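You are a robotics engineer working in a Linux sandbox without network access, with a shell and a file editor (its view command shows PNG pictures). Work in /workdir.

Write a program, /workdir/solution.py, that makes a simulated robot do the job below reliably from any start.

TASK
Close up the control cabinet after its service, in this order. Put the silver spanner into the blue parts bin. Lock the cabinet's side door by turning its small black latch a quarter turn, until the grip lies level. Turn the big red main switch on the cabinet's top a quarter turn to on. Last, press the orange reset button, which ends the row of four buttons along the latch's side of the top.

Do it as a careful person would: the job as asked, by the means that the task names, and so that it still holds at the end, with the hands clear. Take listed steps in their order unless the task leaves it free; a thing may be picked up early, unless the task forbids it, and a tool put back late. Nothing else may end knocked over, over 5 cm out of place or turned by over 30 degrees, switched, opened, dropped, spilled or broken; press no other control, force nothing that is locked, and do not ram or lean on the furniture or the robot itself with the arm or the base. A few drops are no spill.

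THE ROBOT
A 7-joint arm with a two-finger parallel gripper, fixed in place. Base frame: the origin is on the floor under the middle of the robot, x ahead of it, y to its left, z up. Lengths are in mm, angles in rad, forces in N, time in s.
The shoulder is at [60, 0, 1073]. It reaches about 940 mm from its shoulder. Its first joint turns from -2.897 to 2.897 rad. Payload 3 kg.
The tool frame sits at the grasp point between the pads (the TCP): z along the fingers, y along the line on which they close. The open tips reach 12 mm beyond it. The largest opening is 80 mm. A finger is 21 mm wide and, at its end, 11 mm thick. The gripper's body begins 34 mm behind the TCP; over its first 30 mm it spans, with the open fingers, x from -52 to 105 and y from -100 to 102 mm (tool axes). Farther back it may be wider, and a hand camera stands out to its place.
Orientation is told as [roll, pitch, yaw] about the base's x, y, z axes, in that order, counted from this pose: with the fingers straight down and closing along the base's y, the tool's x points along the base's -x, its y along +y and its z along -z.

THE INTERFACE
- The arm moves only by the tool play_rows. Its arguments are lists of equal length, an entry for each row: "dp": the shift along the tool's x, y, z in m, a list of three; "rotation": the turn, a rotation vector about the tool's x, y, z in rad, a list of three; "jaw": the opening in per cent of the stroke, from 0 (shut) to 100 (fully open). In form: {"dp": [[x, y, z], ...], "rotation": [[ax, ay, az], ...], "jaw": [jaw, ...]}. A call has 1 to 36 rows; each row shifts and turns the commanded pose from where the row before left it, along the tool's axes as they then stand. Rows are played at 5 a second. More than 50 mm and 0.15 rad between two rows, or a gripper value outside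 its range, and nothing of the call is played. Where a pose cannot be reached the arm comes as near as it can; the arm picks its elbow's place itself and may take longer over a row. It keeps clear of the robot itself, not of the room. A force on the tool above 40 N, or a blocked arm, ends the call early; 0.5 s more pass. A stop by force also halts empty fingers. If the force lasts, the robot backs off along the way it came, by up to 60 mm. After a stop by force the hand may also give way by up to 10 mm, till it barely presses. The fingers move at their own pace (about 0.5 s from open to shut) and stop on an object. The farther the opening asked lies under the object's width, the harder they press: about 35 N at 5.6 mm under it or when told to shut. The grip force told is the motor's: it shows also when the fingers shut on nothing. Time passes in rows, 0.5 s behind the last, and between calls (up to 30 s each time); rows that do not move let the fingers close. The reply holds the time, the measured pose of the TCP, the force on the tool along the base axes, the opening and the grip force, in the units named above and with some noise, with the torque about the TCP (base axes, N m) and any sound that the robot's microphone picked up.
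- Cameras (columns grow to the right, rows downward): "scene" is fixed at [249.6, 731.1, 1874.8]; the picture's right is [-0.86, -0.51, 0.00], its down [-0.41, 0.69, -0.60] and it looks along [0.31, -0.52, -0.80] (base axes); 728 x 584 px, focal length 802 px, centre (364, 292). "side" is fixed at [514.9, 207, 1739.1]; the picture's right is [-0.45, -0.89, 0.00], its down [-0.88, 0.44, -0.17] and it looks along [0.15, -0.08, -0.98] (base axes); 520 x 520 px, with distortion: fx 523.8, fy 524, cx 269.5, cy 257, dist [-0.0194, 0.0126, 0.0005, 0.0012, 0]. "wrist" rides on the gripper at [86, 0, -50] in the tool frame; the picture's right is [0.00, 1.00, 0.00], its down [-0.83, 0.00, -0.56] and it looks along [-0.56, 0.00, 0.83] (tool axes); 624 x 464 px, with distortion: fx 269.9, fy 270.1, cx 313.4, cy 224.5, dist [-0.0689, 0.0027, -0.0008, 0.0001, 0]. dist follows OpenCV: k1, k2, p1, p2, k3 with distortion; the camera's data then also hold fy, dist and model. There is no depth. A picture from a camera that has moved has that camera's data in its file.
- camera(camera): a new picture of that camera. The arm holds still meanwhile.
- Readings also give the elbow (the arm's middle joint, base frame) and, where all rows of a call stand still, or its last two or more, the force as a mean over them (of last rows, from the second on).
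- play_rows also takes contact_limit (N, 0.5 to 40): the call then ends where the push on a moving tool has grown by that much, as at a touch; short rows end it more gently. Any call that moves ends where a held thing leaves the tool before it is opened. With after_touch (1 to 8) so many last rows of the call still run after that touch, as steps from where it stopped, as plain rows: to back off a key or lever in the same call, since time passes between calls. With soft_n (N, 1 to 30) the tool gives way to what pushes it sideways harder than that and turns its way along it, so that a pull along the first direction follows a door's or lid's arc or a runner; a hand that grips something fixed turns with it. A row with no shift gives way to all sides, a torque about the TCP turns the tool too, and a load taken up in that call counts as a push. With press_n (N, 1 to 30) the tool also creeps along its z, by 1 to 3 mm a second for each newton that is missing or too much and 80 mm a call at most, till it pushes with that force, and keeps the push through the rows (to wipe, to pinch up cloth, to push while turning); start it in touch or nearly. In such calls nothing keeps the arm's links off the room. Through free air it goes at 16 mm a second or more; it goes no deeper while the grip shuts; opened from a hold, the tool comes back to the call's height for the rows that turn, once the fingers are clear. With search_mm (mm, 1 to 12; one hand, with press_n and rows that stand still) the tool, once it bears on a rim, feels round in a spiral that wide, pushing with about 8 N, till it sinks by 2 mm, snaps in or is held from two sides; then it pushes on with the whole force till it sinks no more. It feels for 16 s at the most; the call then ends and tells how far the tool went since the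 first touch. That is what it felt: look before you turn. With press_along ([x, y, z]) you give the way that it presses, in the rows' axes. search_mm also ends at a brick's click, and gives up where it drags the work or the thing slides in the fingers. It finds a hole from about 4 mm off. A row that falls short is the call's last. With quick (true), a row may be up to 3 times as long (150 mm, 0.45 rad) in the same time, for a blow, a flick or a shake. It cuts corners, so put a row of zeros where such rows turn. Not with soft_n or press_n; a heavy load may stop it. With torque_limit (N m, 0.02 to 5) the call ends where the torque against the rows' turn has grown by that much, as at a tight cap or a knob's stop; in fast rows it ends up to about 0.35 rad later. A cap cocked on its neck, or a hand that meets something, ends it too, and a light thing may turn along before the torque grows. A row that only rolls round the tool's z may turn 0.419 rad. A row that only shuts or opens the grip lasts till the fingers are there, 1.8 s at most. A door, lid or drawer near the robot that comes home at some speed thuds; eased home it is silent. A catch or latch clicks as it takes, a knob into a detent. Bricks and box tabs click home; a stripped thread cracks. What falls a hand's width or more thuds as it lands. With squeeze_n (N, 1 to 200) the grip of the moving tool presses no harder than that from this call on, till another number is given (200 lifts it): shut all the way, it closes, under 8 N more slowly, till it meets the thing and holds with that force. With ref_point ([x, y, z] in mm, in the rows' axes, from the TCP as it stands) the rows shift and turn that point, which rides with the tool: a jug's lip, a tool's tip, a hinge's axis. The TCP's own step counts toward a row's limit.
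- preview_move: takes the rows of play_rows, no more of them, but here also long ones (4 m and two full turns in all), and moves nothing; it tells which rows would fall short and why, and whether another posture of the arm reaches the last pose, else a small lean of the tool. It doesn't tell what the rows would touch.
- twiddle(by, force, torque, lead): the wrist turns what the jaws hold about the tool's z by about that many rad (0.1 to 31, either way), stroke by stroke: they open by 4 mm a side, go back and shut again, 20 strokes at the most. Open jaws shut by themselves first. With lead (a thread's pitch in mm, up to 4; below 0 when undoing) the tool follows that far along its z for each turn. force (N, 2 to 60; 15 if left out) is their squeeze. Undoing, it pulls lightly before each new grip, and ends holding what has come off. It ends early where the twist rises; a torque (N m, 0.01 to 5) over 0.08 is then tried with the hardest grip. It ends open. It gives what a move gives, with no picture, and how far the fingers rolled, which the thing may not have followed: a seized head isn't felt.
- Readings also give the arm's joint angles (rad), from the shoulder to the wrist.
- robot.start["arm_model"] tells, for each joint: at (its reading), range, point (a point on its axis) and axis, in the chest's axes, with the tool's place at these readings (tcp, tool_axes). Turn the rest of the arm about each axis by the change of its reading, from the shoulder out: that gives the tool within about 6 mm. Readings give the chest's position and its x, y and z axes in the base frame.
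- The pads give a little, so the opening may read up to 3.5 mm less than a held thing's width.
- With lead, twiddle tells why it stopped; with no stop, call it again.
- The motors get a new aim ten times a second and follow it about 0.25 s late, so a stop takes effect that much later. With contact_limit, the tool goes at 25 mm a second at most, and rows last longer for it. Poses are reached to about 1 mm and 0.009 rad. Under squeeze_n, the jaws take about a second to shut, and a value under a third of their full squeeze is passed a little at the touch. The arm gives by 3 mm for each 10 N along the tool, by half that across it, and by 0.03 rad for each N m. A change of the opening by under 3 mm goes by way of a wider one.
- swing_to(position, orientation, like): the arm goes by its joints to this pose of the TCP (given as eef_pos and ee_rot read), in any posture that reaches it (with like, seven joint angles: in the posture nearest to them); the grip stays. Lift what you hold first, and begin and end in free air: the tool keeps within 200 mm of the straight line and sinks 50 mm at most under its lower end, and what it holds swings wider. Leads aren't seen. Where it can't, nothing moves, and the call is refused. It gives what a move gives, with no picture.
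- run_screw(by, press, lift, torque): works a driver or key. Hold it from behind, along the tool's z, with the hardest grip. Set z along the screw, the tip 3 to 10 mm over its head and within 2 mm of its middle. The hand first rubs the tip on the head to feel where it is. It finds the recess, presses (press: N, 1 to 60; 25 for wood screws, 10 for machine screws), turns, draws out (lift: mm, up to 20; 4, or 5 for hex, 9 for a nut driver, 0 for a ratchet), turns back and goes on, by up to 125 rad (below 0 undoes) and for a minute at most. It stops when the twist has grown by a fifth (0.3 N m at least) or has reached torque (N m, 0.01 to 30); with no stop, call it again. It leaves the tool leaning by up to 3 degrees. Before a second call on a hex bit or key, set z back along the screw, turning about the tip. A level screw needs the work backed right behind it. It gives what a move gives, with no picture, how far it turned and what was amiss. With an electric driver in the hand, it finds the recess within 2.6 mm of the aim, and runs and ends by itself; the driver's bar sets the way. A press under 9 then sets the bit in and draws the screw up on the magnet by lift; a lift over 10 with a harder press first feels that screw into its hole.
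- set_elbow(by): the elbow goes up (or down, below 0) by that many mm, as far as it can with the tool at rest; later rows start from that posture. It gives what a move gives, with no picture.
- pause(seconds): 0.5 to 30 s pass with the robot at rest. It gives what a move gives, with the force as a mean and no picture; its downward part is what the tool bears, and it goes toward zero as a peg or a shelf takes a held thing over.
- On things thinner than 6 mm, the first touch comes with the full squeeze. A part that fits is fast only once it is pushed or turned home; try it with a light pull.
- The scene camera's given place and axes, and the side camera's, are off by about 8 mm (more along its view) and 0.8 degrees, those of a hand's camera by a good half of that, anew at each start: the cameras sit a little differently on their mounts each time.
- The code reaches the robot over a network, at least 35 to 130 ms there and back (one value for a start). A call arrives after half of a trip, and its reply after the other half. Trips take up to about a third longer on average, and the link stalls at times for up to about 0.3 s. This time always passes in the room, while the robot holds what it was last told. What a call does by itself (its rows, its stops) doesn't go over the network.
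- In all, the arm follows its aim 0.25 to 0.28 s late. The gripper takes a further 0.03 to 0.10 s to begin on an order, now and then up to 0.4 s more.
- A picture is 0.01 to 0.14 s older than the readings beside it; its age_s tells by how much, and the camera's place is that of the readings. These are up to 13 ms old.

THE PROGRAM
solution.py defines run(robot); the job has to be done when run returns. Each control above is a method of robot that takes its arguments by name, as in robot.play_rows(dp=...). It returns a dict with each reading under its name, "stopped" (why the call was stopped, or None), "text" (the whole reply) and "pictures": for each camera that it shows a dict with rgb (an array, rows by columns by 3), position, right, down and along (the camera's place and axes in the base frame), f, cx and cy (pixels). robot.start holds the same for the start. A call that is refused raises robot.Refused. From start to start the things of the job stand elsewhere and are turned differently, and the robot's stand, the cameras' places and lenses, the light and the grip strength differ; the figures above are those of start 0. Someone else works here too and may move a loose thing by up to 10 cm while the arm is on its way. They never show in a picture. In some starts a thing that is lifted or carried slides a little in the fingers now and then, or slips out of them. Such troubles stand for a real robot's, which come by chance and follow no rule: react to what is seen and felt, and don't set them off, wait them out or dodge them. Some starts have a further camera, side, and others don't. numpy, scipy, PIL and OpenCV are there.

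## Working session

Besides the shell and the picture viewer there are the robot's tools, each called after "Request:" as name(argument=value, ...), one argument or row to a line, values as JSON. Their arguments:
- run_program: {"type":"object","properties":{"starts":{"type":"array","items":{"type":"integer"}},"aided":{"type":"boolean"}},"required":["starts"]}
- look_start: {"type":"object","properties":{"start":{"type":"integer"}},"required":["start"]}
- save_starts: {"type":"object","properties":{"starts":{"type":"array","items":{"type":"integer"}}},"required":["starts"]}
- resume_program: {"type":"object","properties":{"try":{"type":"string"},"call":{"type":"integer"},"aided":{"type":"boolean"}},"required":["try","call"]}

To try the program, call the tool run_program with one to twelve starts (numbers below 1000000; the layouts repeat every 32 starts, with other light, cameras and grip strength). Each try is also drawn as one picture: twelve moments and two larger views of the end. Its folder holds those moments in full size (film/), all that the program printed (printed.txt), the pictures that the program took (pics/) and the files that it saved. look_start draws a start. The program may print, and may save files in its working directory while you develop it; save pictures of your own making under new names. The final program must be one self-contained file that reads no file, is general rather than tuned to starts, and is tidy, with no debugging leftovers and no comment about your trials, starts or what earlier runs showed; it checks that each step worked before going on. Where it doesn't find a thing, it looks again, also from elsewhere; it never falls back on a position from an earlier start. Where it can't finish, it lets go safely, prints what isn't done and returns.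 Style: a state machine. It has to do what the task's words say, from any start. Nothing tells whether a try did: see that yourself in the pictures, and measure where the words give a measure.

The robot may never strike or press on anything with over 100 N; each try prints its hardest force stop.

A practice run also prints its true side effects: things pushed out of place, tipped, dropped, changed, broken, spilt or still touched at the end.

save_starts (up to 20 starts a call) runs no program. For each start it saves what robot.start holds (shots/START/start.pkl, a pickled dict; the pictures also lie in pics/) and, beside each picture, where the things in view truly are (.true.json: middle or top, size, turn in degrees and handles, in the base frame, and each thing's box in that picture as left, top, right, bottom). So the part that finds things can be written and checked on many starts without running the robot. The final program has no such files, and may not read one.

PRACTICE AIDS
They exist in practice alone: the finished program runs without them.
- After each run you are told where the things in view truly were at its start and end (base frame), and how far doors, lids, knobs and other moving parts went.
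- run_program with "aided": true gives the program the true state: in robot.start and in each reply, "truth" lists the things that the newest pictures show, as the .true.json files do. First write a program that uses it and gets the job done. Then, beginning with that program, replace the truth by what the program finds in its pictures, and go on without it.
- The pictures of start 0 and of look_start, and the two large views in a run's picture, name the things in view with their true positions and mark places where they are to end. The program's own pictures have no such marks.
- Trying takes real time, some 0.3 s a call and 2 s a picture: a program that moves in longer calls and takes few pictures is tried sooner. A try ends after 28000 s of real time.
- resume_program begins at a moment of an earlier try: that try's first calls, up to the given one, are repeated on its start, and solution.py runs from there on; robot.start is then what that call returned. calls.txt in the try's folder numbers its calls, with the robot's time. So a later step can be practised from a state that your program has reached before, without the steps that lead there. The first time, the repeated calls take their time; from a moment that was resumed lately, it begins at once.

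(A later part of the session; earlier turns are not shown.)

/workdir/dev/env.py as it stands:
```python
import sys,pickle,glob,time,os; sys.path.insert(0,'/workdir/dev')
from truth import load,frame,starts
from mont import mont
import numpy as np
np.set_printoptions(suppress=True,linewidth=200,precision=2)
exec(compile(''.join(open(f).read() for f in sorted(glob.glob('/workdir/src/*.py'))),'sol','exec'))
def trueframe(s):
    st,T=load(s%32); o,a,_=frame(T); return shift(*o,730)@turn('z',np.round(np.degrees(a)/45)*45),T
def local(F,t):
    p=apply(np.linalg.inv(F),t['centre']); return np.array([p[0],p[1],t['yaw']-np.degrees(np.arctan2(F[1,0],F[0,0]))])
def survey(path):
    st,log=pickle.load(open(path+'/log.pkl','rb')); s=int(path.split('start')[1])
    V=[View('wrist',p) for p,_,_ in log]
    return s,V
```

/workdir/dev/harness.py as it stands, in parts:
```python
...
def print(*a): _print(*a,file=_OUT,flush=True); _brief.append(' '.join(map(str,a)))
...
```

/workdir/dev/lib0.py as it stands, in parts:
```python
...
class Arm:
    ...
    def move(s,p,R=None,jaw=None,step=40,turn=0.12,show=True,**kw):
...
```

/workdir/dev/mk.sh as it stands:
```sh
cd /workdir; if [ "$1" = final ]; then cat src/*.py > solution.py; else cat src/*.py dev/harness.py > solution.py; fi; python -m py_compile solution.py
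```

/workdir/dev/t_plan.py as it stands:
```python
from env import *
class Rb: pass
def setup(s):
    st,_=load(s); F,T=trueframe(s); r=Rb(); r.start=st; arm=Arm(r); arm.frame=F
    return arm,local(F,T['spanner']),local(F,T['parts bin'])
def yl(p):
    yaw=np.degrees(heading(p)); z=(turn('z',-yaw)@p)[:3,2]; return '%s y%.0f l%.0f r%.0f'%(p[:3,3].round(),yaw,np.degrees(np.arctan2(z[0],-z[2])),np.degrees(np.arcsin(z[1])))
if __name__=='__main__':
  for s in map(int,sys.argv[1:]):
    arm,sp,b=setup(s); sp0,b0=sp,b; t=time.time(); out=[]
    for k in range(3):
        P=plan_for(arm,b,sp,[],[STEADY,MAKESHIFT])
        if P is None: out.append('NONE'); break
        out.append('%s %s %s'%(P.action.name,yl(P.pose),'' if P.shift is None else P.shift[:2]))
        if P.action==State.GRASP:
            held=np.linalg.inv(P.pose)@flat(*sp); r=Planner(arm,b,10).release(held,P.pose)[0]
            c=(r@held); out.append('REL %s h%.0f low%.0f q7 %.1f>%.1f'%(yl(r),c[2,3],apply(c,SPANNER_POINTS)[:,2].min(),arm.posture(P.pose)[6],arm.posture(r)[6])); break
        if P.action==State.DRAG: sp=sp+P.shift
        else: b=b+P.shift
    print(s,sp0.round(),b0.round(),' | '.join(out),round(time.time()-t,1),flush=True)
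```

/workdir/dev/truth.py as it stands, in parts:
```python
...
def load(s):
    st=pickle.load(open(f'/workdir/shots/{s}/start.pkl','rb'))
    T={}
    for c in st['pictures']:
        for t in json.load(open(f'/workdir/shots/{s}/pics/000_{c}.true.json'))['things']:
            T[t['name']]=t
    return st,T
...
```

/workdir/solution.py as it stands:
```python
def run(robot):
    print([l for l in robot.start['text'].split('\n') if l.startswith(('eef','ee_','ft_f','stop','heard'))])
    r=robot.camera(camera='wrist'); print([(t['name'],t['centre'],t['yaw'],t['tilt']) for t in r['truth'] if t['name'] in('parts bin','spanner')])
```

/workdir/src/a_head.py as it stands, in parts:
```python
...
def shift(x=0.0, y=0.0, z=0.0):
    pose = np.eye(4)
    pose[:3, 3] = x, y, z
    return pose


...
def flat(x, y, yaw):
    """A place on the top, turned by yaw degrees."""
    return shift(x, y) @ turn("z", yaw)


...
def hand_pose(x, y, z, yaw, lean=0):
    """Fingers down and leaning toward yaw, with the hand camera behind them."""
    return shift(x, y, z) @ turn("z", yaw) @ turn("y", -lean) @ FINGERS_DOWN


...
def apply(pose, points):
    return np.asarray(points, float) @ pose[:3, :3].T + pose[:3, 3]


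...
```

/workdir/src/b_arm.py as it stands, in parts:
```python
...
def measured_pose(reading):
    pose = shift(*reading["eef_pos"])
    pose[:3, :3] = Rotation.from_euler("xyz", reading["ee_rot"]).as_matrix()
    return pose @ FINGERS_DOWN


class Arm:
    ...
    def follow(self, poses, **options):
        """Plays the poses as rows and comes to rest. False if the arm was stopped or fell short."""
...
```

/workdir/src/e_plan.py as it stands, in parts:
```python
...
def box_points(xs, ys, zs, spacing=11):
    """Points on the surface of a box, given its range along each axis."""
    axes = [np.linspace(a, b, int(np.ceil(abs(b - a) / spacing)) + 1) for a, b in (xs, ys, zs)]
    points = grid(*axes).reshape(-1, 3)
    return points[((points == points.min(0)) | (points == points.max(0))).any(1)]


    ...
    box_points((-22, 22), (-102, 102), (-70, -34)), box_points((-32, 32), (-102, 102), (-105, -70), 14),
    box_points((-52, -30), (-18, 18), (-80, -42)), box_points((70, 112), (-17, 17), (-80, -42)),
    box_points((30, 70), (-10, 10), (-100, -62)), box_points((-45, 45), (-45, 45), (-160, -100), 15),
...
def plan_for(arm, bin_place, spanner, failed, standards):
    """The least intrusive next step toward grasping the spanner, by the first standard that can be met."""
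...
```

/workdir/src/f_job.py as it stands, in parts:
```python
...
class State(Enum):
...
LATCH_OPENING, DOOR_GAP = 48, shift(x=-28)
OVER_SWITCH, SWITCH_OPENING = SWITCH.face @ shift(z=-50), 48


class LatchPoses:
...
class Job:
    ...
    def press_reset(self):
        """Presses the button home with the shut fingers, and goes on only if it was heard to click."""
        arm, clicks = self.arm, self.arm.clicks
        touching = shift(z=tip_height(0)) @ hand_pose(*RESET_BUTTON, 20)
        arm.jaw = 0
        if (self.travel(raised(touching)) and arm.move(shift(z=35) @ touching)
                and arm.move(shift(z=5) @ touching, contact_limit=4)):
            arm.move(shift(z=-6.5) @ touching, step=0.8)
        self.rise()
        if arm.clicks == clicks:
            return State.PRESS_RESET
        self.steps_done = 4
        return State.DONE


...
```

Request:
resume_program(
  try="050_start263",
  call=22,
  aided=true,
)

```text
start 263: the program ran to its end; ended at 48 s after 1 calls; force stops 0; side effects: none; picture: runs/056_start263/film.png
truly, at the start (base frame, mm): spanner middle [800.0, 27.0, 734.0], turned -54.0 degrees; parts bin middle [873.0, 171.0, 792.0], turned 34.0 degrees; cabinet latch middle [498.0, -20.0, 602.0], turned to -0.0 degrees (shut 0.0, open 90.0); main switch middle [623.0, -107.0, 753.0], turned to 0.0 degrees (shut 0.0, open 90.0); reset button middle [530.0, -66.0, 743.0], slid to -0.0 (shut 0.0, open 4.0); belt stop button middle [561.0, -35.0, 738.0], slid to -0.0 (shut 0.0, open 4.0); vacuum on button middle [665.0, -201.0, 743.0], slid to -0.0 (shut 0.0, open 4.0); belt back button middle [597.0, 0.0, 738.0], slid to -0.0 (shut 0.0, open 4.0)
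truly, at the end (base frame, mm): spanner middle [800.0, 27.0, 734.0], turned -54.0 degrees; parts bin middle [873.0, 171.0, 792.0], turned 34.0 degrees; cabinet latch middle [498.0, -20.0, 602.0], turned to -0.0 degrees (shut 0.0, open 90.0); main switch middle [623.0, -107.0, 753.0], turned to 0.0 degrees (shut 0.0, open 90.0); reset button middle [530.0, -66.0, 743.0], slid to -0.0 (shut 0.0, open 4.0); lift up button middle [767.0, -99.0, 738.0], slid to -0.0 (shut 0.0, open 4.0); belt start button middle [632.0, 35.0, 738.0], slid to -0.0 (shut 0.0, open 4.0); lift down button middle [731.0, -134.0, 738.0], slid to -0.0 (shut 0.0, open 4.0); belt back button middle [597.0, 0.0, 738.0], slid to -0.0 (shut 0.0, open 4.0); vacuum off button middle [696.0, -170.0, 738.0], slid to -0.0 (shut 0.0, open 4.0); belt stop button middle [561.0, -35.0, 738.0], slid to -0.0 (shut 0.0, open 4.0); vacuum on button middle [665.0, -201.0, 743.0], slid to -0.0 (shut 0.0, open 4.0); pendant power button middle [600.0, -295.0, 667.0], slid to -0.0 (shut 0.0, open 3.0); control pendant middle [529.0, -193.0, 602.0], turned -45.0 degrees; emergency stop middle [585.0, -310.0, 613.0], slid to 0.0 (shut 0.0, open 7.0); top column stage middle [1092.0, 356.0, 903.0], slid to -0.0 (shut -125.0, open 125.0)
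truly, parts that move: cabinet latch turns from 0 (shut) to 90 (open) degrees: -0 at the start, -0 to -0 on the way, -0 at the end; main switch turns from 0 (shut) to 90 (open) degrees: 0 at the start, 0 to 0 on the way, 0 at the end; reset button slides from 0 (shut) to 4 (open) mm: -0 at the start, -0 to -0 on the way, -0 at the end; belt stop button slides from 0 (shut) to 4 (open) mm: -0 at the start, -0 to -0 on the way, -0 at the end; vacuum on button slides from 0 (shut) to 4 (open) mm: -0 at the start, -0 to -0 on the way, -0 at the end; belt back button slides from 0 (shut) to 4 (open) mm: -0 at the start, -0 to -0 on the way, -0 at the end; vacuum off button slides from 0 (shut) to 4 (open) mm: -0 at the start, -0 to -0 on the way, -0 at the end; lift down button slides from 0 (shut) to 4 (open) mm: -0 at the start, -0 to -0 on the way, -0 at the end
['eef_pos: [800.1, 25.9, 813.9]', 'ee_rot: [0.002, -0.004, 0.337]', 'ft_force: [-0.8, 0.1, 0.7]']
[('spanner', [800.0, 27.0, 734.0], -54.0, 1), ('parts bin', [873.0, 171.0, 792.0], 34.0, 0)]
```

```bash
cd /workdir && cat > dev/x_probe.py <<'E'

def run(robot):
    robot.start.setdefault('arm_model',_pk.load(open('/workdir/shots/0/start.pkl','rb'))['arm_model'])
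    arm=Arm(robot); arm.jaw=0
    def binpose():
        t=[t for t in arm.reading['truth'] if t['name']=='parts bin'][0]
        return np.array([*t['centre'][:2],t['yaw']])
    arm.reading=robot.camera(camera='wrist')
    out=[]
    for z in (24,45,65):
      for skew in (-15,0,15,30,-30):
        b=binpose(); F=flat(*b)@shift(z=729.5)
        def at(d,h=z): return F@hand_pose(-75-d,0,h,skew)
        d=60+abs(np.sin(np.radians(skew)))*102
        arm.move(at(d,100)); arm.move(at(d)); b0=binpose()
        while d>15:
            d-=2; arm.follow([at(d)])
            if abs(binpose()-b0).max()>0.9: break
        p=np.linalg.inv(F)@measured_pose(arm.reading)
        pts=apply(p,HAND_POINTS); model=pts[pts[:,2]<125][:,0].max()-p[0,3]
        out.append((z,skew,round(-75-p[0,3],1),round(model,1),(binpose()-b0).tolist()))
        arm.move(at(d+25))
    for o in out: _print(*o)
E
sh dev/mk.sh && cat dev/x_probe.py >> solution.py
```

```text
(no output)
```

Request:
resume_program(
  try="050_start263",
  call=22,
  aided=true,
)

```text
start 263: the program ran to its end; ended at 277 s after 227 calls; force stops 0; side effects: none; picture: runs/057_start263/film.png
truly, at the start (base frame, mm): spanner middle [800.0, 27.0, 734.0], turned -54.0 degrees; parts bin middle [873.0, 171.0, 792.0], turned 34.0 degrees; cabinet latch middle [498.0, -20.0, 602.0], turned to -0.0 degrees (shut 0.0, open 90.0); main switch middle [623.0, -107.0, 753.0], turned to 0.0 degrees (shut 0.0, open 90.0); reset button middle [530.0, -66.0, 743.0], slid to -0.0 (shut 0.0, open 4.0); belt stop button middle [561.0, -35.0, 738.0], slid to -0.0 (shut 0.0, open 4.0); vacuum on button middle [665.0, -201.0, 743.0], slid to -0.0 (shut 0.0, open 4.0); belt back button middle [597.0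, 0.0, 738.0], slid to -0.0 (shut 0.0, open 4.0)
truly, at the end (base frame, mm): spanner middle [800.0, 27.0, 734.0], turned -54.0 degrees; parts bin middle [890.0, 181.0, 792.0], turned 34.0 degrees; cabinet latch middle [498.0, -20.0, 602.0], turned to 0.0 degrees (shut 0.0, open 90.0); main switch middle [623.0, -107.0, 753.0], turned to 0.0 degrees (shut 0.0, open 90.0); reset button middle [530.0, -66.0, 743.0], slid to -0.0 (shut 0.0, open 4.0); belt start button middle [632.0, 35.0, 738.0], slid to -0.0 (shut 0.0, open 4.0); belt back button middle [597.0, 0.0, 738.0], slid to -0.0 (shut 0.0, open 4.0); lift up button middle [767.0, -99.0, 738.0], slid to -0.0 (shut 0.0, open 4.0); belt stop button middle [561.0, -35.0, 738.0], slid to -0.0 (shut 0.0, open 4.0); lift down button middle [731.0, -134.0, 738.0], slid to -0.0 (shut 0.0, open 4.0); vacuum off button middle [696.0, -170.0, 738.0], slid to -0.0 (shut 0.0, open 4.0); vacuum on button middle [665.0, -201.0, 743.0], slid to -0.0 (shut 0.0, open 4.0); control pendant middle [529.0, -193.0, 602.0], turned -45.0 degrees; control cabinet door middle [692.0, 163.0, 397.0], turned to 0.0 degrees (shut 0.0, open 110.0); pendant power button middle [600.0, -295.0, 667.0], slid to -0.0 (shut 0.0, open 3.0)
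truly, parts that move: cabinet latch turns from 0 (shut) to 90 (open) degrees: -0 at the start, -0 to -0 on the way, 0 at the end; main switch turns from 0 (shut) to 90 (open) degrees: 0 at the start, 0 to 0 on the way, 0 at the end; reset button slides from 0 (shut) to 4 (open) mm: -0 at the start, -0 to -0 on the way, -0 at the end; belt stop button slides from 0 (shut) to 4 (open) mm: -0 at the start, -0 to -0 on the way, -0 at the end; vacuum on button slides from 0 (shut) to 4 (open) mm: -0 at the start, -0 to -0 on the way, -0 at the end; belt back button slides from 0 (shut) to 4 (open) mm: -0 at the start, -0 to -0 on the way, -0 at the end; lift up button slides from 0 (shut) to 4 (open) mm: -0 at the start, -0 to -0 on the way, -0 at the end; belt start button slides from 0 (shut) to 4 (open) mm: -0 at the start, -0 to -0 on the way, -0 at the end
24 -15 68.7 57.8 [1.0, 1.0, 0.0]
24 0 51.5 51.9 [3.0, 1.0, 0.0]
24 15 64.2 56.4 [1.0, 1.0, 0.0]
24 30 76.9 78.3 [1.0, 1.0, 1.0]
24 -30 81.5 78.9 [1.0, 0.0, -1.0]
45 -15 67.5 57.0 [1.0, 1.0, 0.0]
45 0 53.9 51.8 [1.0, 1.0, 0.0]
45 15 64.6 57.2 [1.0, 0.0, 0.0]
45 30 77.8 78.5 [1.0, 1.0, 0.0]
45 -30 82.5 78.7 [1.0, 0.0, 0.0]
65 -15 66.4 54.9 [1.0, 1.0, 0.0]
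65 0 50.5 51.9 [1.0, 1.0, 0.0]
65 15 60.9 54.8 [1.0, 0.0, 0.0]
65 30 75.3 70.0 [1.0, 1.0, 0.0]
65 -30 79.3 70.2 [1.0, 0.0, 0.0]
```

```bash
cd /workdir && cp -r src dev/src_v8 && head -c 1800 dev/t21.py; echo ------; head -c 1500 dev/t22.py; echo -----; head -c 900 dev/t23.py
```

```text
from t_plan import *
for s,sp,b in eval(sys.argv[1]):
    arm,sp0,b0=setup(s); sp=np.array(sp,float); b=np.array(b,float); print('orig',sp0.round(),b0.round(),'shoulder',apply(np.linalg.inv(arm.frame),arm.model.shoulder).round())
    for m in (10,5):
        P=Planner(arm,b,m); pr=flat(*sp)@PRESSES; f=P.free(pr,0); r=P.reachable(pr[f]); g=flat(*sp)@MAKESHIFT.grasps; gf=P.free(g,30)
        sl=list(P.bin_slides(flat(*sp),20))
        print(s,m,'bin in reach',P.bin_in_reach,'grasps',gf.sum(),P.reachable(g[gf]).sum(),'presses',f.sum(),r.sum(),'rim grips',len(P.rim_grips),'slides',len(sl))
        if m==5:
            for way,after in sl[:25]:
                f=after.free(pr,0); print('   ',way[:2],after.bin_in_reach,f.sum(),after.reachable(pr[f]).sum(),P.rim_grip(way) is not None)
------
from t_plan import *
# coverage of the planner for spanners that fell on the way, or things moved by the other person
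rng=np.random.default_rng(int(sys.argv[1])); mode=sys.argv[2]; N=int(sys.argv[3]); bad=0; n=0
def clash(sp,b):
    body=apply(flat(*sp),SPANNER_POINTS); l=apply(np.linalg.inv(flat(*b)),body)
    return (abs(l[:,:2])<BIN_FOOT).all(1).any() or Relief(None,0).under(body).any() or not on_top(sp,10)
while n<N:
    s=int(rng.integers(32)); arm,sp,b=setup(s); sp=sp.copy(); b=b.copy()
    if mode=='slip':
        u=rng.uniform(.1,1); sp[:2]+=(b-sp)[:2]*u+rng.normal(0,30,2); sp[2]=sp[2]+(b[2]+90-sp[2]+90)%180*0+rng.uniform(0,360)
    else:
        a=rng.uniform(0,6.28); d=rng.uniform(40,100)*np.array([np.cos(a),np.sin(a),0])
        if mode=='spanner': sp+=d
        else:
            b+=d
            if not on_top(b,50) or Relief(None,0).under(apply(flat(*b),box_points((-70,70),(-112,112),(0,0)))).any(): continue
    if clash(sp,b): continue
    n+=1; sp0,b0=sp.round(),b.round(); out=[]; t=time.time()
    for k in range(6):
        P=plan_for(arm,b,sp,[],[STEADY,MAKESHIFT] if k<4 else [MAKESHIFT])
        if P is None: out.append('NONE'); break
        out.append(P.action.name)
        if P.action==State.GRASP: break
        if P.action==State.DRAG: sp=sp+P.shift
        else: b=b+P.shift
    if out[-1]!='GRASP': bad+=1; print(mode,s,sp0,b0,out,round(time.time()-t),flush=True)
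print(mode,bad,'of',n)
-----
from t_plan import *
for s in map(int,sys.argv[1:]):
    arm,sp,b=setup(s)
    for k in range(6):
        P=plan_for(arm,b,sp,[],[STEADY,MAKESHIFT] if k<4 else [MAKESHIFT])
        if P.action==State.GRASP: break
        if P.action==State.DRAG: sp=sp+P.shift
        else: b=b+P.shift
    held=np.linalg.inv(P.pose)@flat(*sp); r=next(g for g in (p.release(held,P.pose)[0] for p in planners(arm,b,[])) if g is not None)
    l=np.linalg.inv(flat(*b))@r@held; ends=apply(l,[(-87,0,3),(87,0,3)]); lo,hi=ends[ends[:,2].argsort()]; d=(hi-lo)[:2]; far=lo[:2]+174*d/np.linalg.norm(d)
    print(s,k,'centre',l[:3,3].round(),'tilt %.0f'%np.degrees(np.arcsin(abs(l[2,0]))),'low %.0f'%lo[2],'room',(BIN_FOOT-abs(far)).round(),'slack %.0f'%(BIN_FOOT-abs(apply(l,corners(87,15,3))[:,:2])).min(),flush=True)
```

```bash
cd /workdir && head -c 700 dev/t_plan.py; echo; cat > dev/t24.py <<'E'
from t_plan import *
res=[]
for s in range(32):
    arm,sp,b=setup(s); out=[]
    for k in range(6):
        P=plan_for(arm,b,sp,[],[STEADY,MAKESHIFT] if k<4 else [MAKESHIFT])
        if P is None: out.append('NONE'); break
        if P.action==State.GRASP: out.append('G'); break
        out.append(P.action.name[0]+'%d'%np.linalg.norm(P.shift))
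        if P.action==State.DRAG: sp=sp+P.shift
        else: b=b+P.shift
    res.append(f"{s}:"+','.join(out))
print(' '.join(res))
E
cd dev && export OMP_NUM_THREADS=1 && time python t24.py; cd .. && python - <<'E'
import sys; sys.path.insert(0,'dev'); from ed import *
sub(P,"box_points((-52, -30), (-18, 18), (-80, -42))","box_points((-52, -30), (-60, 60), (-80, -42))")
sub(J,'''            arm.move(shift(z=-6.5) @ touching, step=0.8)
''','''            for depth in (6, 7.5, 9):
                arm.move(shift(z=-depth) @ touching, step=0.8)
                if arm.reading["ft_force"][2] > RESET_FORCE:
                    break
''')
sub(J,'''OVER_SWITCH, SWITCH_OPENING = SWITCH.face @ shift(z=-50), 48
''','''OVER_SWITCH, SWITCH_OPENING = SWITCH.face @ shift(z=-50), 48
RESET_FORCE = 7  # N, more than the button's spring gives before its stop
''')
sub(J,'"""Presses the button home with the shut fingers, and goes on only if it was heard to click."""','"""Presses the button to its stop with the shut fingers, and goes on only if it was heard to click."""')
E
cd dev && time python t24.py
```

```text
from env import *
class Rb: pass
def setup(s):
    st,_=load(s); F,T=trueframe(s); r=Rb(); r.start=st; arm=Arm(r); arm.frame=F
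    return arm,local(F,T['spanner']),local(F,T['parts bin'])
def yl(p):
    yaw=np.degrees(heading(p)); z=(turn('z',-yaw)@p)[:3,2]; return '%s y%.0f l%.0f r%.0f'%(p[:3,3].round(),yaw,np.degrees(np.arctan2(z[0],-z[2])),np.degrees(np.arcsin(z[1])))
if __name__=='__main__':
  for s in map(int,sys.argv[1:]):
    arm,sp,b=setup(s); sp0,b0=sp,b; t=time.time(); out=[]
    for k in range(3):
        P=plan_for(arm,b,sp,[],[STEADY,MAKESHIFT])
        if P is None: out.append('NONE'); break
        out.append('%s %s %s'%(P.action.name,yl(P.pose),'' if P.shift is None else P.sh
0:D60,G 1:D50,G 2:G 3:G 4:S75,G 5:D42,G 6:D28,G 7:D53,G 8:D78,G 9:S90,G 10:G 11:G 12:S106,G 13:D30,G 14:D80,G 15:G 16:G 17:D50,G 18:G 19:S129,D10,G 20:D42,S45,G 21:G 22:D40,G 23:G 24:D36,G 25:D40,G 26:D89,G 27:S30,G 28:S67,G 29:D70,G 30:D58,G 31:D50,G
Still running in the background as job /tmp/bash_jobs.1000/68a2d835b0c4 (pid 3424).
real	5m11.393s
user	4m55.225s
sys	0m5.520s
```

```bash
cd /workdir && tail -2 /tmp/bash_jobs.1000/68a2d835b0c4/stdout; tail -4 /tmp/bash_jobs.1000/68a2d835b0c4/stderr
```

```text
0:D60,G 1:D50,G 2:G 3:G 4:S75,G 5:D42,G 6:D28,G 7:D53,G 8:D78,G 9:S90,G 10:G 11:G 12:S106,G 13:D30,G 14:D80,G 15:G 16:G 17:D50,G 18:G 19:S129,D10,G 20:D42,S45,G 21:G 22:D40,G 23:G 24:D36,G 25:D40,G 26:D89,G 27:S30,G 28:S67,G 29:D70,G 30:D58,G 31:D50,G
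0:D60,G 1:D50,G 2:G 3:G 4:S75,G 5:D42,G 6:D28,G 7:D53,G 8:D78,G 9:S90,G 10:G 11:G 12:S106,G 13:D30,G 14:S28,D50,G 15:G 16:G 17:D50,G 18:G 19:S129,D10,G 20:D50,S45,G 21:G 22:D40,G 23:G 24:D36,G 25:D40,G 26:D89,G 27:S30,G 28:S67,G 29:D70,G 30:D58,G 31:D53,G

real	5m25.118s
user	5m8.938s
sys	0m6.532s
```

```bash
cd /workdir && sh dev/mk.sh final && awk 'length>120' solution.py | wc -l && cp solution.py dev/final_v4.py && diff dev/final_v3.py solution.py; python - <<'E'
import ast,re
src=open('solution.py').read(); t=ast.parse(src)
names=set()
for n in ast.walk(t):
    if isinstance(n,(ast.FunctionDef,ast.ClassDef)): names.add(n.name)
for n in t.body:
    if isinstance(n,ast.Assign):
        for x in ast.walk(n.targets[0]):
            if isinstance(x,ast.Name): names.add(x.id)
    if isinstance(n,(ast.Import,ast.ImportFrom)):
        for a in n.names: names.add(a.asname or a.name)
print('used once:',[n for n in names if len(re.findall(r'\b'+n+r'\b',src))<2 and n.upper() not in src])
print(re.findall(r'open\(|truth|pickle|/workdir|start \d+|trial',src))
E
```

```text
0
842c842
<     box_points((-52, -30), (-18, 18), (-80, -42)), box_points((70, 112), (-17, 17), (-80, -42)),
---
>     box_points((-52, -30), (-60, 60), (-80, -42)), box_points((70, 112), (-17, 17), (-80, -42)),
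1155a1156
> RESET_FORCE = 7  # N, more than the button's spring gives before its stop
1556c1557
<         """Presses the button home with the shut fingers, and goes on only if it was heard to click."""
---
>         """Presses the button to its stop with the shut fingers, and goes on only if it was heard to click."""
1562c1563,1566
<             arm.move(shift(z=-6.5) @ touching, step=0.8)
---
>             for depth in (6, 7.5, 9):
>                 arm.move(shift(z=-depth) @ touching, step=0.8)
>                 if arm.reading["ft_force"][2] > RESET_FORCE:
>                     break
used once: []
[]
```

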